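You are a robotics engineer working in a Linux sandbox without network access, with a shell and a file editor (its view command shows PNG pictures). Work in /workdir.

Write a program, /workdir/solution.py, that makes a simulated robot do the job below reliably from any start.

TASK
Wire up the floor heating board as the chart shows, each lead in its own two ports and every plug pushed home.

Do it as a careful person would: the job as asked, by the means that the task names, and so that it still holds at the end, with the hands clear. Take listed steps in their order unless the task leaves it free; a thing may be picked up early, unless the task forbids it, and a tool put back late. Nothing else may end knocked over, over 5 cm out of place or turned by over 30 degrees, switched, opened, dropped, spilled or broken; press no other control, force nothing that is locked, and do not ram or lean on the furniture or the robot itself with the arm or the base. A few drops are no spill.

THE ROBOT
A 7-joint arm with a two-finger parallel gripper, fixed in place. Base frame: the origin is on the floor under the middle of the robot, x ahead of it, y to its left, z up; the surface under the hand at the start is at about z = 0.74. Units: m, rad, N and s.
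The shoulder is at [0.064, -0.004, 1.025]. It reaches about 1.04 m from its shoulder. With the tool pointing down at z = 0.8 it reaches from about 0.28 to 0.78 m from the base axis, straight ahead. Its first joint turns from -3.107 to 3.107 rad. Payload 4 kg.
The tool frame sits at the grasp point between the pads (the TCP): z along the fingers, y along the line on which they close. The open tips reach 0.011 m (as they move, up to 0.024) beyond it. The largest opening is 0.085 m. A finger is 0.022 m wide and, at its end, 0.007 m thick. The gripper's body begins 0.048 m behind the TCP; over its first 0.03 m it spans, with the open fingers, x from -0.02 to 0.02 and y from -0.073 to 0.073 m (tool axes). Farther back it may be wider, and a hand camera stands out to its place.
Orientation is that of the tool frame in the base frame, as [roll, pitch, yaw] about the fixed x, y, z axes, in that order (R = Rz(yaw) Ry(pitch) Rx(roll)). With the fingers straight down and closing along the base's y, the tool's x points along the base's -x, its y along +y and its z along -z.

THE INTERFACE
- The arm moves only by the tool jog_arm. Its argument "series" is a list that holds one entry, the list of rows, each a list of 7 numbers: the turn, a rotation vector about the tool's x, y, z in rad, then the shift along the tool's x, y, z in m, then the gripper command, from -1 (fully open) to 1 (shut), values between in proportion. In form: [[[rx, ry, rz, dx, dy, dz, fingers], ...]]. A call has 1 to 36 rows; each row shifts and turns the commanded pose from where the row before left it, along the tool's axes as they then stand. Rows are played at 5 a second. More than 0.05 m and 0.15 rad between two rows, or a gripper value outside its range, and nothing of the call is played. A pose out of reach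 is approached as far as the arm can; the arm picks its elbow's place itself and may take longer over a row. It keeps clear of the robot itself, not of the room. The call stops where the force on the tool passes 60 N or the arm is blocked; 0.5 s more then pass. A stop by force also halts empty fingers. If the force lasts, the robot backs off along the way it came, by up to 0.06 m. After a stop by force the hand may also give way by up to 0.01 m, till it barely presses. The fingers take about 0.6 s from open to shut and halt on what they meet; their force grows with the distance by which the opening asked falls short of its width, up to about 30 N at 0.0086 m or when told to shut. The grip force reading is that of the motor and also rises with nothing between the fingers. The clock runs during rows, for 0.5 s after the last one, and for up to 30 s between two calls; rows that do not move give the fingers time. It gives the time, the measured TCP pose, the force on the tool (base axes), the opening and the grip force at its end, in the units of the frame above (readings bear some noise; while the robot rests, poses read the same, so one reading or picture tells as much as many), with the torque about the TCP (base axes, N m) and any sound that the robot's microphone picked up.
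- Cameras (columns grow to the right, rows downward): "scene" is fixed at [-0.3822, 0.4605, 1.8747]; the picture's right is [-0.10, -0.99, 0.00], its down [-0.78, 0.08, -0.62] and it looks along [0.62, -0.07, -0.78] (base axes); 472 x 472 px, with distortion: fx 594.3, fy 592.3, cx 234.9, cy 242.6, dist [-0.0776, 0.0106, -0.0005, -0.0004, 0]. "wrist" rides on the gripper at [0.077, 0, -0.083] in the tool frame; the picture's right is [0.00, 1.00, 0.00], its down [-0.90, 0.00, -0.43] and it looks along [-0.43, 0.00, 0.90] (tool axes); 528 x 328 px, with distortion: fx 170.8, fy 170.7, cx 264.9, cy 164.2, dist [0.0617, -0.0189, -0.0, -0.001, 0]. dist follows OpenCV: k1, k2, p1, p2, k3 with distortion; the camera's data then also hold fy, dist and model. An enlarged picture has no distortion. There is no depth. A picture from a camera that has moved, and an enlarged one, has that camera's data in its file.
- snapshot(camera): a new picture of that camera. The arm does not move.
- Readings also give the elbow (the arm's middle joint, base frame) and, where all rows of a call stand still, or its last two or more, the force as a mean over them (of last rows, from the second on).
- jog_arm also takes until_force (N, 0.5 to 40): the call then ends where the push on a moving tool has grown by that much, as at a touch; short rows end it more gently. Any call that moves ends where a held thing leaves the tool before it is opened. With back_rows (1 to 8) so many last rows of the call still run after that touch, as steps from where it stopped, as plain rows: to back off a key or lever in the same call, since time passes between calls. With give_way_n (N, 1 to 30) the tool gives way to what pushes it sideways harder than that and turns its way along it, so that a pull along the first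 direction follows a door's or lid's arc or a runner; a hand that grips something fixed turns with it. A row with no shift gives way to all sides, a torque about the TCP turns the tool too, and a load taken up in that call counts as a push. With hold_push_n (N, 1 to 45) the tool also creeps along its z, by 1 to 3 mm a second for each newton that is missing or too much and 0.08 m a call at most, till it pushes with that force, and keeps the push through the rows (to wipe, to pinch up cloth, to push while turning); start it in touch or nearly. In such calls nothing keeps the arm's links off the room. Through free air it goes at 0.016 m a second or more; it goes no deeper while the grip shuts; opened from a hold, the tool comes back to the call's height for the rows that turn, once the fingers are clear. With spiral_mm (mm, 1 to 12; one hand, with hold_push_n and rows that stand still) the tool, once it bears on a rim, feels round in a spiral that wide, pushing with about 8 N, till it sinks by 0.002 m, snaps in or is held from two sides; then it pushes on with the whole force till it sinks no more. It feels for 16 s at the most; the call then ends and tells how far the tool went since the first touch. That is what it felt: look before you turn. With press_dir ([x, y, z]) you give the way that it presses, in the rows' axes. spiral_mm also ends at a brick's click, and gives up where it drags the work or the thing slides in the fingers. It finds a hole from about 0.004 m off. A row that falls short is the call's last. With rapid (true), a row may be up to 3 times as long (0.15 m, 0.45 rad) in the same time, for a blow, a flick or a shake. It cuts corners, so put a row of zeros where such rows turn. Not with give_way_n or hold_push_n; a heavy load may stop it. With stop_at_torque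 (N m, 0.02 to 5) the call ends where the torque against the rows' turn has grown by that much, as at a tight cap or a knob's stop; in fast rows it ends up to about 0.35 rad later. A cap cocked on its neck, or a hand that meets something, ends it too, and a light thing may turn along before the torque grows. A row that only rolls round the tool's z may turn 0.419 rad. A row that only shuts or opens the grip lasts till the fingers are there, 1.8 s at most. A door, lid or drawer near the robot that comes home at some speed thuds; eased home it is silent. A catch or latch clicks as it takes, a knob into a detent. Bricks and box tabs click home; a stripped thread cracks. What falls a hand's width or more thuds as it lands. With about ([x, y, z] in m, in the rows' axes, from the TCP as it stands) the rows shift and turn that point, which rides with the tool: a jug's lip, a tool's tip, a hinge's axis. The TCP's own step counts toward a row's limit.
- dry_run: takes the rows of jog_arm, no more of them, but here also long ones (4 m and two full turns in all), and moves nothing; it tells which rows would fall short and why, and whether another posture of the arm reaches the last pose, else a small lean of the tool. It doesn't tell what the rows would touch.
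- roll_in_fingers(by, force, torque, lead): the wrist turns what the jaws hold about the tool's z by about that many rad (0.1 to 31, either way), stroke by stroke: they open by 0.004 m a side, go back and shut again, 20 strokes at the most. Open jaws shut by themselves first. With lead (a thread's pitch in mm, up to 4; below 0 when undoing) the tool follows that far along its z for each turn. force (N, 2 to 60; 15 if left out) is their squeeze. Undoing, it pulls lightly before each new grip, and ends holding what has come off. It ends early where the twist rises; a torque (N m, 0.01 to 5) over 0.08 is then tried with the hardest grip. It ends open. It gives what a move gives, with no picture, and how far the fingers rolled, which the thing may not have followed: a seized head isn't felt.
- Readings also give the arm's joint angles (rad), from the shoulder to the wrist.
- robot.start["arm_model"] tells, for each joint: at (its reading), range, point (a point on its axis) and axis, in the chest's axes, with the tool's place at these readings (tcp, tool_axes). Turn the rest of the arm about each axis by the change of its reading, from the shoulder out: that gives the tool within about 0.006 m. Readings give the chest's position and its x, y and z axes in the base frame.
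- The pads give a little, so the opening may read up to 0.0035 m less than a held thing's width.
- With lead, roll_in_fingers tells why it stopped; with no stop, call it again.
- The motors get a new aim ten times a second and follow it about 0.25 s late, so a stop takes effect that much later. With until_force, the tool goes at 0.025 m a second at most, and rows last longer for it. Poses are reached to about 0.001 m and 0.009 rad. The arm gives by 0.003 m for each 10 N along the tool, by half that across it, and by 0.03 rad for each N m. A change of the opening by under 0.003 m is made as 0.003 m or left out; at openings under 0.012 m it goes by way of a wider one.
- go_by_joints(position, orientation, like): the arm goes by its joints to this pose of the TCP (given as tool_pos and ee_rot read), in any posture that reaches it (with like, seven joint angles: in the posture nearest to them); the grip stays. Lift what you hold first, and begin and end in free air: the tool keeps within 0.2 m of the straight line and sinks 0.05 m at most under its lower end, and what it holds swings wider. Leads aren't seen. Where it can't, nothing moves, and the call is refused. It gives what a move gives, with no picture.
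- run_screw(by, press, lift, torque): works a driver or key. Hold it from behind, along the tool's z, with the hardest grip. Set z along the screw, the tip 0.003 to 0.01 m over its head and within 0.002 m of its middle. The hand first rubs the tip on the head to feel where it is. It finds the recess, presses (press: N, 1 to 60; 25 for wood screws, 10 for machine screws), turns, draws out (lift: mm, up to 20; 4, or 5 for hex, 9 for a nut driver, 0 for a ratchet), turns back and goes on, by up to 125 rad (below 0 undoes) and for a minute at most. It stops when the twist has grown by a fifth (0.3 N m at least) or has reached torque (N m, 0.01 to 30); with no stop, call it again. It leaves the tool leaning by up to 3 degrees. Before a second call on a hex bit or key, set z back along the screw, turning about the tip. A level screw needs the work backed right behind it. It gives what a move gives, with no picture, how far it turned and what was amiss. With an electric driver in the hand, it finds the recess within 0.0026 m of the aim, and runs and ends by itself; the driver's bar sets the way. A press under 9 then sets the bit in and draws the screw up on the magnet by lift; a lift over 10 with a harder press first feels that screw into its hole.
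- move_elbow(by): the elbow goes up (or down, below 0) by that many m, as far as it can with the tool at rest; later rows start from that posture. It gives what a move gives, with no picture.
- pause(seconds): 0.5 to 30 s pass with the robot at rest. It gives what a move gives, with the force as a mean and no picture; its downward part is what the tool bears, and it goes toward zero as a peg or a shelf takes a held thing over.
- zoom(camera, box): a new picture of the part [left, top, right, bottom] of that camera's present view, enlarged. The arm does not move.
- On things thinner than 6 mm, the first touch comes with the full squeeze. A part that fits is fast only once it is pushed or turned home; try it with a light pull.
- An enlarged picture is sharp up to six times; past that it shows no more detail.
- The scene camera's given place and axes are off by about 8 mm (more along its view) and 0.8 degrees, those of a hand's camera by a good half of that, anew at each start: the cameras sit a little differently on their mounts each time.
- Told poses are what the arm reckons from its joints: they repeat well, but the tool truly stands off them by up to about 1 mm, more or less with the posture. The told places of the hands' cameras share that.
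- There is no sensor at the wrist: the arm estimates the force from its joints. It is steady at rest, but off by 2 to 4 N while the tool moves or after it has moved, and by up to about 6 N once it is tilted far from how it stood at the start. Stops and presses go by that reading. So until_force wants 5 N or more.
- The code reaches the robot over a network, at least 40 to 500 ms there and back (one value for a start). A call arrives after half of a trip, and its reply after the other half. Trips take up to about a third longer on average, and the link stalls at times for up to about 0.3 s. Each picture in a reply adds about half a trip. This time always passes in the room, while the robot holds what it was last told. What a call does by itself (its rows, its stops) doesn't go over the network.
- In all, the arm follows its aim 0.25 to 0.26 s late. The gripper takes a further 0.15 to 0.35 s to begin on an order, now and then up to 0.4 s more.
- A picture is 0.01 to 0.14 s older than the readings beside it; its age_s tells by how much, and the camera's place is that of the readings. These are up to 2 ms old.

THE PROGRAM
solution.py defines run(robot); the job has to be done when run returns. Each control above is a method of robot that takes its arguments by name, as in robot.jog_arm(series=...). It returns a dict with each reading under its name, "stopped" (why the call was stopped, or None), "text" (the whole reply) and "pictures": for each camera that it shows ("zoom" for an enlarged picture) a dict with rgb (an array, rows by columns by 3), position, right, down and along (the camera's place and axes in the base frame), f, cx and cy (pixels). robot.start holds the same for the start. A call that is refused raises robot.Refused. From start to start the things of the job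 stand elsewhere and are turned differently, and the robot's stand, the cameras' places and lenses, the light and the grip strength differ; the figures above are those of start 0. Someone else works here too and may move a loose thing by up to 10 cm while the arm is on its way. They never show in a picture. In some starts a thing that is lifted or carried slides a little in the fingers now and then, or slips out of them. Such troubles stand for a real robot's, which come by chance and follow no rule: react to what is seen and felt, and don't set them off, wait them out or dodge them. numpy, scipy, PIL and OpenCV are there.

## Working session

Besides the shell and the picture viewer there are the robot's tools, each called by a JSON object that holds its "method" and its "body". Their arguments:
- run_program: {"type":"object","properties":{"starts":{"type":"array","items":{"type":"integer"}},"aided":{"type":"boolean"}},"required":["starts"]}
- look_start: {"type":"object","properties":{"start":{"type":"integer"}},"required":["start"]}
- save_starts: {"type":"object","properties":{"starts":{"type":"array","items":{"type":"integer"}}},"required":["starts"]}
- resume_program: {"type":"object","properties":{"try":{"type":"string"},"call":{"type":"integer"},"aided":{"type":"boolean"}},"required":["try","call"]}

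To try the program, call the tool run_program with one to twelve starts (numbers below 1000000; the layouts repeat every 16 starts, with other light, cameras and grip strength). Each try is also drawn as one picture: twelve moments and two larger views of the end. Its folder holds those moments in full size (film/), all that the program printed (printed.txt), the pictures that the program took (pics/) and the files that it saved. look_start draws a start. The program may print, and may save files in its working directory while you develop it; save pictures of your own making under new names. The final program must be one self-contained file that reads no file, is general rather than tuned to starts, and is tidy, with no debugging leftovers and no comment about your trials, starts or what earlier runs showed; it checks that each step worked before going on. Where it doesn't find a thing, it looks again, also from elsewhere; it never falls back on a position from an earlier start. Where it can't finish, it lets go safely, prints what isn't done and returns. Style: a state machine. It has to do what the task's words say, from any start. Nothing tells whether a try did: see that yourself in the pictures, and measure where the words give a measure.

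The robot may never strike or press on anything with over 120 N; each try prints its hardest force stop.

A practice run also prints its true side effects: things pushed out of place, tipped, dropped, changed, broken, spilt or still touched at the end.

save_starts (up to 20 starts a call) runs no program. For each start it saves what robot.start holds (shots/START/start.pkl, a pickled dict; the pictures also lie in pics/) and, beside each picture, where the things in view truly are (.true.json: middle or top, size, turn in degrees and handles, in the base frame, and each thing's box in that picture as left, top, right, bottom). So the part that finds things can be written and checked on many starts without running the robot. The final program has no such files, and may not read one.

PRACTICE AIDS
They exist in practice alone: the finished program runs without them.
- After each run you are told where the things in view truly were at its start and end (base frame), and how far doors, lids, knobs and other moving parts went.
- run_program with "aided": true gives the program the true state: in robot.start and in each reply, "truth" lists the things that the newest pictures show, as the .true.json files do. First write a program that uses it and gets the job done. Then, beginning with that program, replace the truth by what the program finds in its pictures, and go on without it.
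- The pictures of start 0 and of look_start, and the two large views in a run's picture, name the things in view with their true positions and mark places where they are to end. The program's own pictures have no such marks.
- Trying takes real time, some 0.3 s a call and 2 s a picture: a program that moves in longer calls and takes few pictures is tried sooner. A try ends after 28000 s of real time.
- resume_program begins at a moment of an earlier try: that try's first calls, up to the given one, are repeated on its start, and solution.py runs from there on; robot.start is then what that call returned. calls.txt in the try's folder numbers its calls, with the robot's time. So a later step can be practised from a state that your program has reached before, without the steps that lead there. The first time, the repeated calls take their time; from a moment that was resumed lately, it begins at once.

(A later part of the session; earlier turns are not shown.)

```bash
cd /workdir; ls; cat mk.sh fin.sh; wc -l p?.py; cat p1.py p2.py
```

```text
ba0.py
ba8.pkl
c1.py
cal.py
calls.py
col.py
core.py
dev.py
drop.py
exp1.py
fin.sh
final.py
jt.py
lay.py
lays.py
lg.py
lib0.py
mk.sh
mont.py
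mv.py
odd.sh
oor.py
p1.py
p2.py
p3.py
p4.py
p5.py
p6.py
p6_old.py
pics
runs
shots
sm.py
solution.py
start0
t1.py
t10.py
t11.py
t12.py
t2.py
t3.py
t4.py
t5.py
t6.py
t7.py
t8.py
t9.py
v
zs.py
#!/bin/bash
cd /workdir; cat p1.py p2.py p3.py p4.py p5.py p6.py > core.py; cat core.py dev.py > solution.py; python -c "import solution"
#!/bin/bash
cd /workdir; cat p1.py p2.py p3.py p4.py p5.py p6.py | grep -v -E '^\s*\[?dbg(_truth)?\(' > final.py; grep -c dbg final.py; grep -n '.\{121,\}' final.py; python -m pyflakes final.py 2>/dev/null; python -c "import final"
  269 p1.py
  188 p2.py
  100 p3.py
  185 p4.py
  241 p5.py
  529 p6.py
 1512 total
"""Wires the floor heating board as its chart shows.

The program is a state machine (class Job).  It finds the board, measures its ports (which also
calibrates the hand camera), reads the chart and the port labels, and then takes one plug after
another to its port, checking every step by sight and by touch.
"""
import itertools
from collections import Counter
from dataclasses import dataclass
from enum import Enum, auto
from functools import cache, cached_property

import cv2
import numpy as np
from scipy.optimize import least_squares, linear_sum_assignment
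from scipy.spatial import KDTree
from scipy.spatial.transform import Rotation

UP = np.array([0.0, 0.0, 1.0])

# The board.  Its frame has the origin in the middle port, x into the board, y to the left, z up.
PORT_Y = np.array([0.300, 0.235, 0.170, 0.092, 0.046, 0.0, -0.046, -0.092, -0.187, -0.297])
BOX_PORTS = (3, 4, 5, 6, 7)
DEVICE_PORTS = (0, 1, 2, 8, 9)
PORT_HEIGHT = 0.046
PORT_RADIUS = 0.0034
LABEL_HEIGHT = 0.0225
CAP_X, CAP_Z = 0.047, 0.050
BOARD_FRONT, BOARD_HALF_LENGTH, BOARD_TOP = -0.012, 0.37, 0.060
TABLE_Z = 0.74

# A plug.  Its frame has the origin in the middle of the body and x along the pin.
BODY_LENGTH, BODY_WIDTH, BODY_ROUNDING = 0.028, 0.016, 0.003
BOOT_LENGTH, BOOT_RADII = 0.010, (0.0047, 0.0030)
PIN_LENGTH = 0.010
CORD_RADIUS, CORD_LENGTH = 0.002, 0.36
COLOURS = ("red", "blue", "yellow", "green", "black")

# The hand and the arm.
MAX_GAP = 0.085
FINGER_REACH = 0.024
FINGER_WIDTH, FINGER_THICKNESS = 0.022, 0.007
PAD_GIVE = 0.0002   # metres per newton by which a held plug yields to a push
CAMERA_IN_TOOL = np.array([0.077, 0.0, -0.083])
WORKING_POSTURE = np.array([-0.4, 0.35, -0.7, 1.4, -2.9, -1.5, 0.0])    # joint angles, with the hand straight ahead

# How the work is done.  Heights are those over the ports, levels those over the table.
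LOOKOUT_Z = 1.12
TRAVEL_HEIGHT, CARRY_HEIGHT = 0.100, 0.026
LOW_LEVEL, OVER_CORD_LEVEL, OVER_PLUG_LEVEL, HOVER_LEVEL = 0.0015, 0.005, 0.018, 0.058
GRASP_GAP, CORD_GAP, GRIP_BEHIND = 0.026, 0.016, 0.004
GRASP_LEANS = (0.2, 0.28, 0.36, 0.44, 0.52)
GRASP_ROLLS = (0.0, 0.08, -0.08, 0.16, -0.16, 0.24, -0.24)
MAP_LEVELS = (0.008, 0.026, 0.044)
ASIDE_LIFT = 0.024
WIDEST_TURN = 1.75
AIM_BACK = 0.030
HARDEST_PUSH = 46.0
HOME_WITHIN = 0.0018
SETBACKS_PER_PLUG, MOVES_PER_LEAD = 16, 4

# How far a plug may be off its expected pose: shifts along, and turns about, its own axes.
LYING = np.array([0.005, 0.005, 0.0003, 0.02, 0.01, 0.2])
PROPPED = np.array([0.004, 0.004, 0.004, 0.1, 0.15, 0.2])
IN_HAND = np.array([0.003, 0.002, 0.002, 0.01, 0.1, 0.01])
IN_PORT = np.array([0.005, 0.001, 0.0003, 0.02, 0.01, 0.02])


# ---------------------------------------------------------------- geometry

@dataclass
class Pose:
    """A rigid frame: origin p and axes R (as columns)."""
    p: np.ndarray
    R: np.ndarray

    def __call__(self, points):
        return np.asarray(points, float) @ self.R.T + self.p

    def __matmul__(self, other):
        return Pose(self(other.p), self.R @ other.R)

    def local(self, points):
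        return (np.asarray(points, float) - self.p) @ self.R

    def inverse(self):
        return Pose(-self.p @ self.R, self.R.T)

    def shifted(self, by):
        return Pose(self.p + by, self.R)

    @property
    def heading(self):
        return np.arctan2(self.R[1, 0], self.R[0, 0])

    @property
    def pitch(self):
        return -np.arcsin(self.R[2, 0])


def rotation(yaw=0.0, pitch=0.0, roll=0.0):
    return Rotation.from_euler("xyz", [roll, pitch, yaw]).as_matrix()


def hand_axes(heading, lean=0.0, roll=0.0):
    """Fingers down and the camera looking along heading; lean points the fingers ahead."""
    return rotation(heading, 0.0, roll) @ rotation(0.0, np.pi - lean)


def wrap(angle):
    return (angle + np.pi) % (2 * np.pi) - np.pi


def angle_between(A, B):
    return Rotation.from_matrix(A.T @ B).magnitude()


def disc(diameter):
    size = int(diameter) // 2 * 2 + 1
    return cv2.getStructuringElement(cv2.MORPH_ELLIPSE, (size, size))


def solid(mask, diameter):
    """The parts of a mask that are at least this many cells thick."""
    return cv2.morphologyEx(mask.astype(np.uint8), cv2.MORPH_OPEN, disc(diameter)) > 0


def grown(mask, diameter):
    return cv2.dilate(mask.astype(np.uint8), disc(diameter)) > 0


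def blobs(mask, least=1):
    """The connected parts of a mask, each as an array of (column, row)."""
    count, labels, stats, _ = cv2.connectedComponentsWithStats(mask.astype(np.uint8))
    found = []
    for i in range(1, count):
        x, y, w, h, area = stats[i]
        if area >= least:
            rows, columns = np.nonzero(labels[y:y + h, x:x + w] == i)
            found.append(np.column_stack([columns + x, rows + y]).astype(np.float32))
    return found


class Grid:
    """A raster on a plane: columns run along across, rows along down."""

    def __init__(self, centre, across, down, size, cell):
        self.across, self.down, self.cell = across, down, cell
        self.columns, self.rows = (int(round(s / cell)) + 1 for s in size)
        self.corner = centre - cell * (across * (self.columns - 1) + down * (self.rows - 1)) / 2

    def point(self, cells):
        cells = np.asarray(cells, float)
        return self.corner + self.cell * (cells[..., :1] * self.across + cells[..., 1:] * self.down)

    def cells(self, points):
        offset = (np.asarray(points) - self.corner) / self.cell
        return np.stack([offset @ self.across, offset @ self.down], -1)

    def points(self):
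        return self.point(np.stack(np.meshgrid(np.arange(self.columns), np.arange(self.rows)), -1))


# ---------------------------------------------------------------- cameras

class View:
    """An undistorted picture with its camera; mount is the camera's offset from its told pose."""

    def __init__(self, picture, mount=None, tool=None):
        self.f, self.centre = picture["f"], np.array([picture["cx"], picture["cy"]])
        self.rgb = np.asarray(picture["rgb"], np.float32)
        if "dist" in picture:
            told = np.array([[self.f, 0, self.centre[0]], [0, picture["fy"], self.centre[1]], [0, 0, 1]])
            ideal = told.copy()
            ideal[1, 1] = self.f
            self.rgb = cv2.undistort(self.rgb, told, np.asarray(picture["dist"], float), None, ideal)
        axes = np.column_stack([picture["right"], picture["down"], picture["along"]])
        self.told = Pose(np.asarray(picture["position"], float), Rotation.from_matrix(axes).as_matrix())
        self.tool = tool
        self.set_mount(mount)

    def set_mount(self, mount):
        self.camera = self.told if mount is None else self.told @ mount

    def project(self, points):
        local = self.camera.local(points)
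        return local[..., :2] / np.maximum(local[..., 2:], 1e-3) * self.f + self.centre

    def hit(self, pixels, origin, normal):
        """Where the rays of these pixels meet a plane."""
        flat = (np.asarray(pixels, float) - self.centre) / self.f
        rays = np.concatenate([flat, np.ones_like(flat[..., :1])], -1) @ self.camera.R.T
        return self.camera.p + rays * ((origin - self.camera.p) @ normal / (rays @ normal))[..., None]

    def scale(self, points):
        """Pixels per metre at these points."""
        return self.f / self.camera.local(points)[..., 2]

    def holds(self, pixels, margin=0):
        rows, columns = self.rgb.shape[:2]
        u, v = pixels[..., 0], pixels[..., 1]
        return (u >= margin) & (v >= margin) & (u <= columns - 1 - margin) & (v <= rows - 1 - margin)

    def rectify(self, grid):
        return sample(self.rgb, self.project(grid.points()))

    @cached_property
    def table_colour(self):
        """The prevailing colour among the light pixels of a pale, warm hue."""
        pixels = self.rgb[::3, ::3].reshape(-1, 3)
        r, g, b = np.log(pixels + 6.0).T
        pale = (np.abs(r - g - 0.06) < 0.14) & (np.abs(g - b - 0.2) < 0.25) & (g > np.log(60))
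        return bright_colour(pixels[pale] if pale.sum() > 200 else pixels)

    @cached_property
    def masks(self):
        return {colour: mask.astype(np.float32) for colour, mask in colour_masks(self.rgb, self.table_colour).items()}


def sample(image, pixels):
    pixels = np.clip(pixels, -1e4, 1e4).astype(np.float32)
    return cv2.remap(image, pixels[..., 0], pixels[..., 1], cv2.INTER_LINEAR)


def colour_masks(rgb, reference):
    """A mask for each lead colour; reference is the colour of the table or of white paper."""
    r, g, b = np.moveaxis(np.log((rgb + 6.0) / (reference + 6.0)), -1, 0)
    brightest = np.maximum(np.maximum(r, g), b)
    masks = {
        "red": (r - g > 0.45) & (r - b > 0.35) & (b - g > -0.3),
        "blue": (b - r > 0.55) & (b - g > 0.22),
        "yellow": (g - b > np.maximum(0.48, 1.8 * (r - g))) & (r - g < 0.55) & (r - g > -0.1),
        "green": (g - r > 0.38) & (g - b > 0.1),
    }
    masks = {name: mask & (brightest > -1.7) for name, mask in masks.items()}
    masks["black"] = (r - np.clip(b - r, 0, 0.25) < -0.82) & ~np.any(list(masks.values()), axis=0)
    return masks


def bright_colour(rgb):
    """The prevailing colour of the lighter part of a picture."""
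    pixels = rgb.reshape(-1, 3)
    light = pixels.sum(1)
    return np.median(pixels[light >= np.percentile(light, 55)], axis=0)


# ---------------------------------------------------------------- the board

def find_board(view):
    """A rough pose of the board, from the row of three round blue actuator caps, or None."""
    level = UP * (TABLE_Z + PORT_HEIGHT + CAP_Z)
    r, g, b = np.moveaxis(np.log((view.rgb + 6.0) / (bright_colour(view.rgb) + 6.0)), -1, 0)
    caps = []
    for pixels in blobs((b - r > 0.58) & (b - g > 0.15) & (b > -1.2), least=8):
        points = view.hit(pixels, level, UP)
        spread = 4 * np.sqrt(np.linalg.eigvalsh(np.cov(points[:, :2].T)).clip(0))
        if spread[0] > 0.011 and spread[1] < 0.036 and view.scale(points[0]) > 0:
            caps.append(points.mean(0))
    pitch = PORT_Y[0] - PORT_Y[1]
    best, least = None, 0.014
    for first, middle, last in itertools.permutations(caps, 3):
        span = np.linalg.norm(first - last)
        left = (first - last) / span
        ahead = np.cross(left, UP)
        misfit = abs(span - 2 * pitch) + np.linalg.norm(first + last - 2 * middle)
        if misfit < least and ahead @ middle > 0:
            origin = (first + middle + last) / 3 - CAP_X * ahead - PORT_Y[1] * left - CAP_Z * UP
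            best, least = Pose(origin, np.column_stack([ahead, left, UP])), misfit
    return best


def face_grid(board, y, z, size, cell):
    """A raster on the plane of the ports, upright as seen from the front."""
    return Grid(board([0.0, y, z]), -board.R[:, 1], -UP, size, cell)


def port_likeness(view, grid, ring):
    """How much each cell looks like a port: a dark dot or, on a dark face, a light ring."""
    half = int(0.0065 / grid.cell)
    radius = np.hypot(*np.mgrid[-half:half + 1, -half:half + 1]) * grid.cell
    if ring:
        template = np.exp(-0.5 * ((radius - 0.0037) / 0.0004) ** 2)
    else:
        template = np.clip((radius - PORT_RADIUS) / grid.cell + 0.5, 0, 1)
    blur = 0.7 / (view.scale(grid.point([grid.columns / 2, grid.rows / 2])) * grid.cell)
    template = cv2.GaussianBlur(template.astype(np.float32), (0, 0), max(blur, 0.5))
    likeness = cv2.matchTemplate(view.rectify(grid).mean(2), template, cv2.TM_CCOEFF_NORMED)
    return np.pad(likeness, half, constant_values=-1)


def spot_port(view, board, index, within):
    """The point on the plane of the ports at which this picture shows a port, or None."""
    grid = face_grid(board, PORT_Y[index], 0.0, (2 * within + 0.014,) * 2, 0.00025)
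    if view.scale(board([0, PORT_Y[index], 0])) <= 0:
        return None
    for ring, needed in ((False, 0.85), (True, 0.7)):
        likeness = port_likeness(view, grid, ring)
        _, best, _, (column, row) = cv2.minMaxLoc(likeness)
        near = likeness[row - 1:row + 2, column - 1:column + 2]
        if best > needed and near.min() > 0:
            bend = [2 * best - near[1, 0] - near[1, 2], 2 * best - near[0, 1] - near[2, 1]]
            slope = [near[1, 2] - near[1, 0], near[2, 1] - near[0, 1]]
            point = grid.point([column, row] + np.divide(slope, 2 * np.maximum(bend, 1e-6)))
            if view.holds(view.project(point), 0.006 * view.scale(point)):
                return point
    return None


def match_port_row(view, rough):
    """Finds the row of ports near a rough board pose; gives the board's pose, or None."""
    grid = face_grid(rough, 0.0, 0.0, (0.84, 0.16), 0.0006)
    likeness = port_likeness(view, grid, ring=False)
    rows, columns = np.nonzero((likeness > 0.72) & (likeness == cv2.dilate(likeness, disc(15))))
    pixels = view.project(grid.point(np.column_stack([columns, rows])))
    dots = rough.local(view.hit(pixels[view.holds(pixels, 4)], rough.p, UP))[:, :2] @ [1, 1j]
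    best, most = None, 6
    for a, b in itertools.permutations(dots, 2):
        for i, j in itertools.combinations(range(len(PORT_Y)), 2):
            turn = (a - b) / (1j * (PORT_Y[i] - PORT_Y[j]))
            if j - i < 4 or abs(abs(turn) - 1) > 0.07 or abs(np.angle(turn)) > 0.3:
                continue
            expected = a + 1j * turn * (PORT_Y - PORT_Y[i])
            votes = np.clip(1 - (np.abs(expected[:, None] - dots).min(1) / 0.005) ** 2, 0, 1).sum()
            if votes > most:
                origin = a - 1j * turn * PORT_Y[i]
                best, most = Pose(np.array([origin.real, origin.imag, 0]), rotation(np.angle(turn))), votes
    return None if best is None else rough @ best


def adjust(board, sightings):
    """Fits the board's pose and the hand camera's mount to sightings (view, port index, pixel).

    Gives the board, the mount and the typical misfit in metres."""
    def unpack(x):
        return (Pose(board.p + x[:3], rotation(board.heading + x[3])),
                Pose(x[4:7], Rotation.from_rotvec(x[7:10]).as_matrix()))

    def misfits(x):
        fitted, mount = unpack(x)
        errors = []
        for view, index, pixel in sightings:
            view.set_mount(mount)
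            port = fitted([0, PORT_Y[index], 0])
            errors.append((view.project(port) - pixel) / view.scale(port) / 0.0003)
        height = (fitted.p[2] - TABLE_Z - PORT_HEIGHT) / 0.0004
        return np.concatenate(errors + [x[4:7] / 0.01, x[7:10] / 0.02, [height]])

    fit = least_squares(misfits, np.zeros(10), loss="soft_l1", f_scale=2.0, x_scale=0.001)
    return *unpack(fit.x), 0.0003 * np.median(np.abs(misfits(fit.x)[:-7]))


# ---------------------------------------------------------------- the robot

class Hand:
    """Moves the tool by poses in the base frame and takes pictures with its camera."""

    def __init__(self, robot):
        self.robot, self.reply, self.gap = robot, robot.start, MAX_GAP
        self.aim = self.pose
        self.lens = robot.start["pictures"]["wrist"]
        self.mount = None
        self.camera_in_tool = self.pose.inverse() @ View(self.lens).told
        model = robot.start["arm_model"]
        shoulder, elbow, wrist = (np.array(model["point"][i]) for i in (1, 3, 5))
        self.shoulder = np.array(robot.start["chest position"]) + shoulder
        self.arm_length = np.linalg.norm(elbow - shoulder) + np.linalg.norm(wrist - elbow)
        self.hand_length = np.linalg.norm(np.array(model["tcp"]) - wrist)

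    @property
    def pose(self):
        axes = Rotation.from_euler("xyz", self.reply["ee_rot"]).as_matrix()
        return Pose(np.array(self.reply["tool_pos"], float), axes)

    @property
    def force(self):
        return np.array(self.reply.get("mean force", self.reply["force"]), float)

    def reaches(self, pose):
        wrist = pose([0, 0, -self.hand_length])
        return np.linalg.norm(wrist - self.shoulder) < 0.955 * self.arm_length

    def stand(self, tool_point, target, heading, lean=0.0, more_lean=0.5):
        """The least tilted pose within reach that brings a point of the tool to a target."""
        tilts = itertools.product(np.arange(0, more_lean + 0.01, 0.04), np.arange(-0.36, 0.37, 0.04))
        for extra, roll in sorted(tilts, key=lambda tilt: tilt[0] ** 2 + 4 * tilt[1] ** 2):
            axes = hand_axes(heading, lean + extra, roll)
            pose = Pose(target - axes @ tool_point, axes)
            if self.reaches(pose):
                return pose
        return None

    def move(self, *poses, gap=None, step=0.04, rest=1, guard=None, loaded=False):
        """Goes through the poses in straight lines; tells whether it got to the end.

        guard is the growth of force at which it stops; loaded says that the arm may be pressing."""
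        self.gap = self.gap if gap is None else gap
        grip = 1 - 2 * self.gap / MAX_GAP
        rows = []
        for goal in poses:
            shift = goal.p - self.aim.p
            turn = Rotation.from_matrix(self.aim.R.T @ goal.R).as_rotvec()
            count = int(max(np.linalg.norm(shift) / step, np.linalg.norm(turn) / 0.13)) + 1
            for i in range(count):
                axes = self.aim.R @ Rotation.from_rotvec(turn * i / count).as_matrix()
                rows.append([*turn / count, *shift @ axes / count, grip])
            self.aim = goal
        rows = np.array(rows + [[0, 0, 0, 0, 0, 0, grip]] * rest, float).tolist()
        options = {} if guard is None else {"until_force": guard}
        for first in range(0, len(rows), 36):
            self.reply = self.robot.jog_arm(series=[rows[first:first + 36]], **options)
            if self.reply["stopped"]:
                self.aim = self.pose
                return False
        off, turned = np.linalg.norm(self.pose.p - self.aim.p), angle_between(self.pose.R, self.aim.R)
        if not loaded and (off > 0.004 or turned > 0.015):
            self.aim = self.pose
        return loaded or (off < 0.015 and turned < 0.05)

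    def true_up(self):
        """At rest in free air: the next move also takes out what the arm stands off its aim."""
        self.aim = Pose(self.pose.p, self.aim.R)

    def take_working_posture(self, place, heading):
        """Goes to a place in the posture in which no joint nears its end while the camera looks outward.

        The arm does not always find a way there; it is easier the more the hand points ahead."""
        like = WORKING_POSTURE + np.arctan2(place[1], place[0]) * np.eye(7)[0]
        for lean, higher in itertools.product((0.0, 0.5, 1.0), np.linspace(-0.04, 0.04, 10)):
            position = place + rotation(heading) @ [0.1 * lean, 0.0, 0.1 * lean + higher]
            orientation = Rotation.from_matrix(hand_axes(heading, lean)).as_euler("xyz")
            try:
                self.reply = self.robot.go_by_joints(position=position.tolist(), orientation=orientation.tolist(),
                                                     like=like.tolist())
            except self.robot.Refused:
                dbg('refused', lean, higher)
                continue
            self.aim = self.pose
            dbg('posture', self.reply["joint angles"], self.reply["time"])
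            if np.abs(self.reply["joint angles"] - like).max() < 1.5:
                return True
        return False

    def look(self, target, zoom):
        """An enlarged picture around a point of the base frame."""
        camera = self.pose @ self.camera_in_tool
        local = (camera if self.mount is None else camera @ self.mount).local(target)
        size = np.array(self.lens["rgb"].shape[1::-1], float)
        centre = local[:2] / local[2] * self.lens["f"] + [self.lens["cx"], self.lens["cy"]]
        corner = np.clip(centre - size / zoom / 2, 0, size - size / zoom)
        box = [int(round(v)) for v in (*corner, *(corner + size / zoom))]
        reply = self.robot.zoom(camera="wrist", box=box)
        return View(reply["pictures"]["zoom"], self.mount, self.pose)


def sight(distance, angle):
    """The point of the tool frame at this distance from the camera and this angle ahead of z."""
    return CAMERA_IN_TOOL + distance * np.array([-np.sin(angle), 0.0, np.cos(angle)])
```

```bash
cd /workdir; cat p6.py
```

```text
# ---------------------------------------------------------------- the job

class State(Enum):
    FIND_BOARD = auto()
    MEASURE_PORTS = auto()
    READ_CHART = auto()
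    SURVEY = auto()
    INSPECT = auto()
    PULL_CLEAR = auto()
    PICK_UP = auto()
    MOVE_ASIDE = auto()
    CARRY = auto()
    AIM = auto()
    PUSH = auto()
    SET_DOWN = auto()
    RELEASE = auto()
    CHECK_PLUG = auto()
    GRIP_AGAIN = auto()
    CHECK_ALL = auto()
    WITHDRAW = auto()
    DONE = auto()


class Push(Enum):
    HOME = auto()       # the plug was heard to snap in
    STUCK = auto()      # it goes no farther
    MISSED = auto()     # its pin bears on the rim of the port


class Job:
    """Each state has a method of its name, which does the step, checks it and gives the next state."""

    def __init__(self, robot):
        self.robot, self.hand = robot, Hand(robot)
        self.board, self.sightings, self.labels = None, [], {}
        self.wiring = {}            # colour: its two ports
        self.home = set()           # the ports whose plugs were seen to be home
        self.rounds = Counter()     # how often each state was entered
        self.setbacks = Counter()   # colour: steps that went wrong since its last plug went home
        self.moves = Counter()      # colour: how often its plugs were moved out of the way
        self.balked = []            # where the fingers came down in vain
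        # The step in hand: the table as last surveyed, the plug, and its port or the spot to move it to.
        self.layout = self.loose = self.colour = self.port = self.spot = None
        # The plug's pose, a picture of it from above, the way to take it, its pose in the tool's frame,
        # and where the port was seen to be, relative to its reckoned place.
        self.plug = self.top_view = self.grasp = self.grip = self.offset = None

    def run(self):
        state = State.FIND_BOARD
        while state is not State.DONE:
            dbg('--', state.name, self.colour, self.port, 't', self.hand.reply['time'])
            self.rounds[state] += 1
            try:
                state = getattr(self, state.name.lower())()
            except self.robot.Refused as refusal:
                print("A call was refused:", refusal)
                state = State.DONE if state is State.WITHDRAW else State.WITHDRAW

    # ------------------------------------------------------------ looking

    @property
    def table(self):
        return self.board.p[2] - PORT_HEIGHT

    def rise(self, height):
        """Goes straight up until the finger tips are at least this high."""
        if lowest_tip(self.hand.aim) < height - 0.008:
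            self.hand.move(with_tips_at(self.hand.aim, height), step=0.03, rest=0)

    def look_at(self, target, heading, lean, distance, angle, zoom, gap=GRASP_GAP):
        """Takes the empty hand's camera over the board or the table, and a picture from there."""
        pose = self.hand.stand(sight(distance, angle), target, heading, lean)
        for _ in range(2):
            self.rise(self.board.p[2] + TRAVEL_HEIGHT)
            if pose is None or self.hand.move(pose, gap=gap):
                break
        return self.hand.look(target, zoom)

    def search_views(self):
        """Pictures that may show the board: those of the start, then from several other places."""
        yield from (View(self.robot.start["pictures"][camera]) for camera in ("scene", "wrist"))
        for bearing in (0.6, 0.1, 1.1, -0.4):
            self.hand.move(Pose(rotation(bearing) @ [0.38, 0.0, LOOKOUT_Z], self.hand.aim.R))
            yield from (View(self.robot.snapshot(camera=camera)["pictures"][camera]) for camera in ("wrist", "scene"))

    def measure(self, view, within):
        """Adds the ports that a picture shows to the fit of the board and the camera's mount."""
        points = {port: spot_port(view, self.board, port, within) for port in range(len(PORT_Y))}
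        self.sightings += [(view, port, view.project(point)) for port, point in points.items() if point is not None]
        if not self.sightings:
            return np.inf
        self.board, self.hand.mount, misfit = adjust(self.board, self.sightings)
        return misfit

    def map_table(self, view, frame, size, level=BODY_WIDTH / 2):
        frame = at_height(Pose(frame.p, rotation(frame.heading)), self.table + level)
        return TableMap(view, self.board, frame, size, [seat(self.board, port) for port in self.home])

    def loose_plugs(self, table, colour):
        """The plugs of a colour that a map shows, as (support, pose)."""
        fits = [fit_plug([table.view], colour, plug, LYING) for _, plug in table.plugs(colour)]
        return [(support, plug) for plug, support in fits if support > 0.35]

    def search_table(self, colours):
        """Pictures the table until the loose plugs of these colours are found, or all of it has been seen.

        Gives the plugs, the colours of which some are missing, and the maps of the pictures."""
        side = np.sign(self.board.local(self.hand.pose.p)[1]) or 1
        found, maps = {colour: [] for colour in colours}, []
        for x, y in ((-0.15, 0.18), (-0.15, -0.18), (-0.2, -0.38), (-0.22, 0.0), (-0.2, 0.38)):
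            view = self.look_at(self.board([x, side * y, -PORT_HEIGHT]), self.board.heading, 0.0, 0.33, 0.06, 1.6)
            maps.append(self.map_table(view, self.lying_at((-0.17, 0.0), self.board.heading), (1.3, 0.34)))
            for colour in colours:
                clearest = distinct(found[colour] + self.loose_plugs(maps[-1], colour))
                found[colour] = clearest[:len(self.open_ports(colour))]
            unfound = [colour for colour in colours if len(found[colour]) < len(self.open_ports(colour))]
            if not unfound:
                break
        [dbg(colour, ' '.join('(%.3f %.3f %d %.2f)' % (*self.board.local(p.p)[:2], np.degrees(wrap(p.heading - self.board.heading)), s) for s, p in found[colour])) for colour in colours]
        plugs = [LoosePlug(c, pose, self.board.local(pose.p)[:2]) for c in colours for _, pose in found[c]]
        return plugs, unfound, maps

    def stands_out(self, view, colour, port):
        """How far a picture shows a plug to stand out of its port, or None if it isn't there."""
        home = seat(self.board, port)
        plug, support = best_fit(view, colour, [home, seat(self.board, port, 0.005)], IN_PORT)
        dbg('seated', home.local(plug.p) * 1000, support)
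        return -home.local(plug.p)[0] if support > 0.4 else None

    # ------------------------------------------------------------ choosing

    def open_ports(self, colour):
        return [port for port in self.wiring[colour] if port not in self.home]

    def retry(self, state=State.SURVEY):
        """Counts a step that went wrong against the lead in hand."""
        self.setbacks[self.colour] += 1
        return state if self.setbacks[self.colour] < SETBACKS_PER_PLUG else State.SURVEY

    def lying_at(self, place, heading):
        return Pose(self.board([*place, BODY_WIDTH / 2 - PORT_HEIGHT]), rotation(heading))

    def possible(self, tool):
        return self.hand.reaches(tool) and clear_of_board(tool, self.board, self.home)

    def plan_grasp(self):
        """How to take the plug so that it can be brought to its port or its spot; or None."""
        maps = [self.map_table(self.top_view, self.plug, (0.22, 0.22), level) for level in MAP_LEVELS]
        around = Surroundings(maps, self.plug, self.colour, [c for c in COLOURS if len(self.open_ports(c)) < 2])
        entries = [entry for entry in around.entries(4 + 40 * (self.setbacks[self.colour] // 3))
                   if all(np.linalg.norm(self.plug.p + entry - place) > 0.012 for place in self.balked)]
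        goal = self.spot or seat(self.board, self.port, -0.02)
        level = self.table + around.tip_level()
        for roll, lean in itertools.product(GRASP_ROLLS, GRASP_LEANS):
            tool = holding(self.plug, lean, roll)
            tool = with_tips_at(tool, max(lowest_tip(tool), level))
            if self.possible(tool) and self.hand.reaches(holding(goal, lean)):
                for entry in entries:
                    if self.possible(tool.shifted(entry)) and self.possible(tool.shifted(entry / 2)):
                        dbg('*entry', (entry @ self.plug.R * 1000)[:2].round(), 'lvl', round(1000 * (lowest_tip(tool) - self.table), 1), 'L', lean, roll)
                        return Grasp(tool, lean, entry)
        return None

    def plan_pull(self):
        """A tool pose on a free stretch of the plug's cord, and that at the end of the pull; or None."""
        view = self.hand.look(self.plug.p, 1.4)
        maps = [self.map_table(view, self.plug, (0.4, 0.4), level) for level in (CORD_RADIUS, *MAP_LEVELS[1:])]
        for steps, place in enumerate(cord_places(maps[0], self.colour, self.plug)):
            astray = wrap(place.heading - self.board.heading)
            facing = astray if abs(astray) < np.pi / 2 else wrap(astray + np.pi)
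            turned = np.clip(facing - astray, -WIDEST_TURN, WIDEST_TURN)
            pull = min(0.05 + 0.01 * steps, 0.12) * place.R[:, 0] + 0.02 * self.board.R[:, 0]
            end = np.clip(self.board.local(place.p - pull)[:2], [-0.22, -0.45], [-0.14, 0.5])
            for lean in (0.0, *GRASP_LEANS):
                tools = [with_tips_at(holding(thing, lean), self.table + level) for thing, level in (
                    (Pose(place.p, rotation(self.board.heading + facing)), 0.0005),
                    (self.lying_at(end, self.board.heading + turned), OVER_CORD_LEVEL))]
                if all(map(self.possible, tools)) and cord_is_alone(maps, self.colour, place):
                    dbg('*pull', steps, self.board.local(place.p)[:2].round(3), end.round(3), np.degrees([astray, facing, turned]).round())
                    return tools
        return None

    # ------------------------------------------------------------ handling

    def hover(self, tool, height, gap=GRASP_GAP):
        """Brings the empty hand from above to where its finger tips are at this height over a tool pose."""
        above = with_tips_at(tool, self.board.p[2] + TRAVEL_HEIGHT)
        return self.hand.move(above, with_tips_at(tool, height), gap=gap, step=0.03)

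    def take(self):
        """Comes down at the entry, slides in (which pushes raised cords aside) and shuts the fingers."""
        hand, tool, entry = self.hand, self.grasp.tool, self.grasp.entry
        sideways = abs(entry @ tool.R[:, 1]) > 0.001
        level = self.table + (OVER_PLUG_LEVEL if sideways else OVER_CORD_LEVEL)
        slide = with_tips_at(tool, max(level, lowest_tip(tool)))
        there = hand.move(with_tips_at(tool, self.table + HOVER_LEVEL).shifted(entry), step=0.02)
        hand.true_up()
        there = there and hand.move(slide.shifted(entry), slide, tool, step=0.01, guard=11)
        if there or np.linalg.norm(hand.pose.p - tool.p) < 0.003:
            hand.move(gap=0.0, rest=2, loaded=True)
            dbg('gap', hand.reply['finger_gap'], (hand.pose.p - tool.p) * 1000)
            if self.held():
                return True
            hand.move(gap=GRASP_GAP)
        return False

    def haul(self, *poses):
        """Carries the plug through these poses; a cord that catches gets a second, firmer pull."""
        return any(self.held() and self.hand.move(*poses, step=0.02, rest=2, guard=guard) for guard in (12, 20))

    def lift(self, height):
        """Takes the plug back out to where the fingers came down, and up to this height."""
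        lifted = self.hand.aim.shifted(0.005 * UP)
        clear = lifted.shifted(self.grasp.entry)
        return self.haul(lifted, clear, clear.shifted((height - clear(self.grip.p)[2]) * UP))

    def lay_down(self):
        if self.held():
            self.hand.move(with_tips_at(self.hand.aim, self.table + LOW_LEVEL), step=0.01, guard=8)
        self.hand.move(gap=GRASP_GAP)

    def held(self):
        return 0.0135 < self.hand.reply["finger_gap"] < 0.0178

    def carrying(self, plug):
        """The tool pose that brings the held plug to a pose."""
        return plug @ self.grip.inverse()

    def from_home(self):
        """Where the held plug is, by the arm's reckoning, relative to its place in the port."""
        return seat(self.board, self.port).local(self.hand.pose(self.grip.p))

    def press(self, offset):
        """Pushes the held plug at its port in steps; tells how that ended."""
        hand = self.hand

        def go(back, **options):
            return hand.move(self.carrying(seat(self.board, self.port, back).shifted(offset)), step=0.008, **options)

        if -self.from_home()[0] > PIN_LENGTH:
            go(PIN_LENGTH + 0.005)
            hand.true_up()
        idle = hand.force
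        for back in np.arange(0.002, -0.032, -0.003):
            free = go(back, rest=2, loaded=True)
            force, out = (idle - hand.force) @ self.board.R[:, 0], -self.from_home()[0]
            dbg('push', round(back * 1000), round(out * 1000, 1), round(force, 1), self.from_home()[1:] * 1000)
            if "snap" in hand.reply["text"]:
                return Push.HOME
            if force > 10 and out > max(0.006, PIN_LENGTH - 0.0003 - PAD_GIVE * force):
                go(PIN_LENGTH + 0.008)
                return Push.MISSED
            if force > HARDEST_PUSH or out < -0.004 or not free:
                break
        return Push.STUCK

    def unload(self):
        """Takes the push off the held plug without pulling at it."""
        hand, inward = self.hand, self.board.R[:, 0]
        hand.move(hand.aim.shifted(inward * ((hand.pose.p - hand.aim.p) @ inward)), step=0.01, loaded=True)

    # ------------------------------------------------------------ states

    def find_board(self):
        """Finds the board roughly, and makes sure of it by the row of its ports."""
        hand, in_posture = self.hand, False
        hand.move(at_height(hand.pose, LOOKOUT_Z))
        for view in self.search_views():
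            self.board = find_board(view)
            if self.board is None:
                continue
            in_front = np.array([*self.board([-0.2, 0.0, 0.0])[:2], LOOKOUT_Z])
            in_posture = in_posture or hand.take_working_posture(in_front, self.board.heading)
            if not in_posture:
                continue
            view = self.look_at(self.board.p, self.board.heading, 0.45, 0.33, 0.38, 1.15, MAX_GAP)
            self.board = match_port_row(view, self.board)
            if self.board is not None:
                self.measure(view, 0.012)
                return State.MEASURE_PORTS
        return State.WITHDRAW

    def measure_ports(self):
        """Pictures the ports from several sides, which fixes the board and the camera's mount."""
        nearer = 0.015 * (self.rounds[State.MEASURE_PORTS] - 1)
        for y, turn, ports in ((0.235, 0, (0, 1, 2)), (0.15, 0.6, ()), (0.05, -0.6, ()), (0.0, 0, BOX_PORTS),
                               (-0.05, 0.6, ()), (-0.14, -0.6, ()), (-0.245, 0, (8, 9))):
            stance = (0.0, 0.23, 0.85, 2.6) if turn else (0.5 + 3 * nearer, 0.25 - nearer, 0.47, 3.4 - 20 * nearer)
            view = self.look_at(self.board([0, y, 0]), self.board.heading + turn, *stance, MAX_GAP)
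            misfit = self.measure(view, 0.010)
            self.labels.update({port: view for port in ports})
        dbg('board', self.board.p, np.degrees(self.board.heading), self.hand.mount.p * 1000, misfit * 1000, len(self.sightings))
        if misfit < 0.0005 and len(self.sightings) >= 20:
            return State.READ_CHART
        return State.MEASURE_PORTS if self.rounds[State.MEASURE_PORTS] < 3 else State.WITHDRAW

    def read_chart(self):
        """Matches the words in the chart's rows with the labels over the ports."""
        labels = [read_label(self.labels[port], self.board, port) for port in range(len(PORT_Y))]
        for y, zoom in ((0.0, 1.4), (0.12, 1.4), (-0.12, 1.4), (0.0, 1.1)):
            view = self.look_at(self.board([0.27, y, 0.09]), self.board.heading, 0.6, 0.40, 0.15, zoom)
            chart = read_chart(view, self.board)
            self.wiring = chart and wiring_plan(chart, labels)
            dbg(self.wiring)
            if self.wiring:
                return State.SURVEY
        return State.MEASURE_PORTS if self.rounds[State.MEASURE_PORTS] < 3 else State.WITHDRAW

    def survey(self):
        """Finds the loose plugs as they now lie, and chooses what to do with which of them."""
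        wanted = [c for c in COLOURS if self.open_ports(c) and self.setbacks[c] < SETBACKS_PER_PLUG]
        if not wanted:
            return State.CHECK_ALL
        plugs, unfound, maps = self.search_table(wanted)
        for colour in unfound:
            for port in self.open_ports(colour):
                if any(self.stands_out(table.view, colour, port) is not None for table in maps):
                    self.colour, self.port = colour, port
                    return State.CHECK_PLUG
        if not plugs:
            self.setbacks.update(wanted * 6)
            return State.SURVEY
        self.layout = Layout(self.board, self.wiring, self.home, plugs, maps)
        movable = {colour for colour in wanted if self.moves[colour] < MOVES_PER_LEAD}
        self.loose, self.port, place = self.layout.next_step(self.setbacks, movable)
        self.colour, self.plug, self.spot = self.loose.colour, self.loose.pose, None
        if place is not None:
            self.moves[self.colour] += 1
            along = self.lying_at(place, 0.0).p - self.plug([-0.2, 0.0, 0.0])
            turn = np.clip(wrap(np.arctan2(along[1], along[0]) - self.board.heading), -1.0, 1.0)
            self.spot = self.lying_at(place, self.board.heading + turn)
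            dbg('*park', self.loose.place.round(3), place.round(3), round(np.degrees(turn)))
        return State.INSPECT

    def inspect(self):
        """Looks at the chosen plug from above, and plans how to take it."""
        turn = np.clip(wrap(self.plug.heading - self.board.heading), -WIDEST_TURN, WIDEST_TURN)
        self.top_view = self.look_at(self.plug.p, self.board.heading + turn, 0.0, 0.26, 0.0, 2.4)
        seen = self.loose_plugs(self.map_table(self.top_view, self.plug, (0.22, 0.22)), self.colour)
        near = [plug for _, plug in seen if np.linalg.norm(plug.p - self.plug.p) < 0.025]
        if not near:
            dbg('*not there')
            return self.retry()
        self.plug = near[0]
        dbg('plug', self.plug.p, np.degrees(self.plug.heading) - 90)
        if abs(wrap(self.plug.heading - self.board.heading)) <= WIDEST_TURN and self.setbacks[self.colour] % 4 < 3:
            self.grasp = self.plan_grasp()
            if self.grasp is not None:
                return State.PICK_UP
        return State.PULL_CLEAR

    def pull_clear(self):
        """Draws a plug that can't be taken as it lies into the open by its cord, turning it toward the board."""
        hand, plan = self.hand, self.plan_pull()
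        if plan is not None and self.hover(plan[0], self.table + HOVER_LEVEL, CORD_GAP):
            start, end = plan
            hand.true_up()
            hand.move(start, step=0.01, guard=8)
            hand.move(gap=0.0, rest=2, loaded=True)
            dbg('gap', hand.reply['finger_gap'], (hand.pose.p - start.p) * 1000)
            if 0.001 < hand.reply["finger_gap"] < 2 * BOOT_RADII[0]:
                hand.move(with_tips_at(start, self.table + OVER_CORD_LEVEL), end, step=0.01, guard=11)
            hand.move(gap=CORD_GAP)
        return self.retry()

    def pick_up(self):
        """Takes a last look at the plug from just above it, and grips it."""
        hand = self.hand
        if not self.hover(self.grasp.tool, self.table + HOVER_LEVEL):
            return self.retry()
        views = [self.top_view, hand.look(self.plug.p, 3.4)]
        plug, support = fit_plug(views, self.colour, self.plug, PROPPED)
        if plug.p[2] < self.table + BODY_WIDTH / 2 + 0.0006:
            plug, support = fit_plug(views, self.colour, self.plug, LYING)
        dbg('hover', self.plug.local(plug.p) * 1000, plug.pitch, support)
        self.plug = plug
        self.grasp = self.plan_grasp() if support > 0.3 else None
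        if self.grasp is None:
            return self.retry()
        if not self.take():
            self.balked.append(plug.p + self.grasp.entry)
            return self.retry()
        self.grip = Pose(hand.pose.local(plug.p) * [1, 0, 1], hand_axes(0.0, self.grasp.lean).T)
        return State.CARRY if self.spot is None else State.MOVE_ASIDE

    def move_aside(self):
        """Lays the held plug on its spot, out of the way of the leads that go in before it."""
        height = self.spot.p[2] + ASIDE_LIFT
        if not (self.lift(height) and self.haul(self.carrying(at_height(self.spot, height)))):
            return State.SET_DOWN
        self.lay_down()
        return State.SURVEY

    def carry(self):
        """Brings the held plug over the other leads to just before its port."""
        over = seat(self.board, self.port, AIM_BACK + 0.012).shifted(CARRY_HEIGHT * UP)
        before = seat(self.board, self.port, AIM_BACK)
        arrived = self.lift(over.p[2]) and self.haul(self.carrying(over), self.carrying(before))
        dbg('gap', self.hand.reply['finger_gap'], 'F', self.hand.force, (self.hand.pose.p - self.hand.aim.p) * 1000, self.hand.reply['joint angles'])
        return State.AIM if arrived and self.held() else State.SET_DOWN

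    def aim(self):
        """Sees how the plug sits between the pads and where the port is, both in one picture."""
        hand = self.hand
        expected = hand.pose @ self.grip
        view = hand.look(expected([0.010, 0, 0]), 3.4)
        plug, support = fit_plug([view], self.colour, expected, IN_HAND, between_pads=True)
        if support < 0.9:
            guesses = [expected @ Pose(np.array([x, 0.0, 0.0]), rotation(0.0, pitch))
                       for x, pitch in ((0, 0), (-0.005, 0), (0.005, 0), (0, 0.25), (0, -0.25))]
            plug, support = best_fit(view, self.colour, guesses, IN_HAND, between_pads=True)
        hole = spot_port(view, self.board, self.port, 0.004)
        slip = expected.inverse() @ plug
        dbg('in hand', slip.p * 1000, Rotation.from_matrix(slip.R).as_rotvec(), support, 'hole', None if hole is None else (self.board.local(hole) - [0, PORT_Y[self.port], 0]) * 1000)
        dbg_truth(self, expected)
        self.grip = self.grip @ Pose(slip.p, rotation(0.0, slip.pitch))
        self.offset = np.zeros(3) if hole is None else hole - self.board([0.0, PORT_Y[self.port], 0.0])
        at_home = self.carrying(seat(self.board, self.port))
        well_held = support > 0.5 and slip.p[0] < 0.006
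        room = hand.reaches(at_home) and clear_of_board(at_home.shifted(-0.002 * self.board.R[:, 0]), self.board, ())
        return State.PUSH if well_held and room else State.SET_DOWN

    def push(self):
        """Pushes the plug home; one that won't go in is taken back."""
        hand = self.hand
        for height in (0.0, 0.003, -0.003):
            outcome = self.press(self.offset + height * UP)
            if outcome is not Push.MISSED or not self.held():
                break
        if outcome is Push.HOME:
            return State.RELEASE
        if outcome is Push.STUCK:
            self.unload()
            home, nearly = seat(self.board, self.port), seat(self.board, self.port, 0.003)
            plug, support = fit_plug([hand.look(home.p, 3.4)], self.colour, nearly, IN_PORT, between_pads=True)
            dbg('*stuck', home.local(plug.p) * 1000, support)
            if support > 0.5 and home.local(plug.p)[0] > -0.0055:
                return State.RELEASE
        hand.move(hand.aim.shifted(-0.02 * self.board.R[:, 0]), step=0.008, loaded=True)
        return State.SET_DOWN

    def set_down(self):
        """Lays the plug, if it is still held, on the nearest free spot, to take it anew."""
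        if self.held():
            plug = self.hand.aim @ self.grip
            spot = self.lying_at(self.layout.best_spot(self.loose, self.board.local(plug.p)[:2])[1], plug.heading)
            height = self.board.p[2] + CARRY_HEIGHT
            dbg('*spot', self.board.local(plug.p)[:2].round(3), self.board.local(spot.p)[:2].round(3))
            self.haul(self.carrying(at_height(plug, height)), self.carrying(at_height(spot, height)))
        self.lay_down()
        return self.retry()

    def release(self):
        """Lets go of the plug in its port."""
        hand = self.hand
        self.unload()
        hand.move(gap=GRASP_GAP, loaded=True)
        hand.move(hand.aim.shifted(-0.004 * self.board.R[:, 0]), rest=0)
        return State.CHECK_PLUG

    def check_plug(self):
        """Measures in a picture whether the plug is all the way in."""
        home = seat(self.board, self.port)
        for lean in (0.15, 0.4):
            view = self.look_at(home.p, self.board.heading, lean, 0.22, 0.0, 3.0)
            out = self.stands_out(view, self.colour, self.port)
            if out is not None:
                break
        if out is None:
            return self.retry()
        if out > HOME_WITHIN:
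            self.plug = seat(self.board, self.port, out)
            return self.retry(State.GRIP_AGAIN)
        self.home.add(self.port)
        self.setbacks[self.colour], self.balked = 0, []
        return State.SURVEY

    def grip_again(self):
        """Takes a plug that stands out of its port, to push it once more."""
        hand, beyond = self.hand, seat(self.board, self.port, -0.02)
        lean = next((lean for lean in GRASP_LEANS if hand.reaches(holding(beyond, lean))), GRASP_LEANS[-1])
        tool = holding(self.plug, lean).shifted(-0.002 * self.board.R[:, 0])
        there = self.hover(tool, self.board.p[2] + CARRY_HEIGHT)
        hand.true_up()
        if there and hand.move(tool, step=0.01, guard=8):
            hand.move(gap=0.0, rest=2, loaded=True)
            if self.held():
                self.grip = hand.pose.inverse() @ self.plug
                self.press((hand.aim @ self.grip).p - self.plug.p)
        return State.RELEASE

    def check_all(self):
        """Looks whether every plug is still home."""
        for ports in ((9, 8), (7, 6), (5, 4, 3), (2, 1, 0)):
            middle = self.board([-BODY_LENGTH / 2, PORT_Y[list(ports)].mean(), 0.0])
            view = self.look_at(middle, self.board.heading, 0.15, 0.24, 0.0, 2.8)
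            for colour, port in itertools.product(COLOURS, ports):
                if port in self.wiring[colour] and port in self.home:
                    out = self.stands_out(view, colour, port)
                    if (out is None or out > HOME_WITHIN) and self.rounds[State.CHECK_ALL] <= 6:
                        self.home.remove(port)
                        self.colour, self.port = colour, port
                        return State.CHECK_PLUG
        return State.WITHDRAW

    def withdraw(self):
        """Lets go and takes the hand clear."""
        hand = self.hand
        self.lay_down()
        self.rise(LOOKOUT_Z - 0.1)
        if self.wiring:
            hand.move(hand.aim.shifted(-0.1 * self.board.R[:, 0]))
        return State.DONE

    def report(self):
        if not self.wiring:
            return "Not done: the board could not be surveyed or its chart not be read; no lead was moved."
        unfinished = ", ".join(colour for colour in COLOURS if self.open_ports(colour))
        if unfinished:
            return f"Not done: these leads are not home at both ends: {unfinished}."
        return "All ten plugs are home."


def run(robot):
    job = Job(robot)
    job.run()
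    print(job.report())
```

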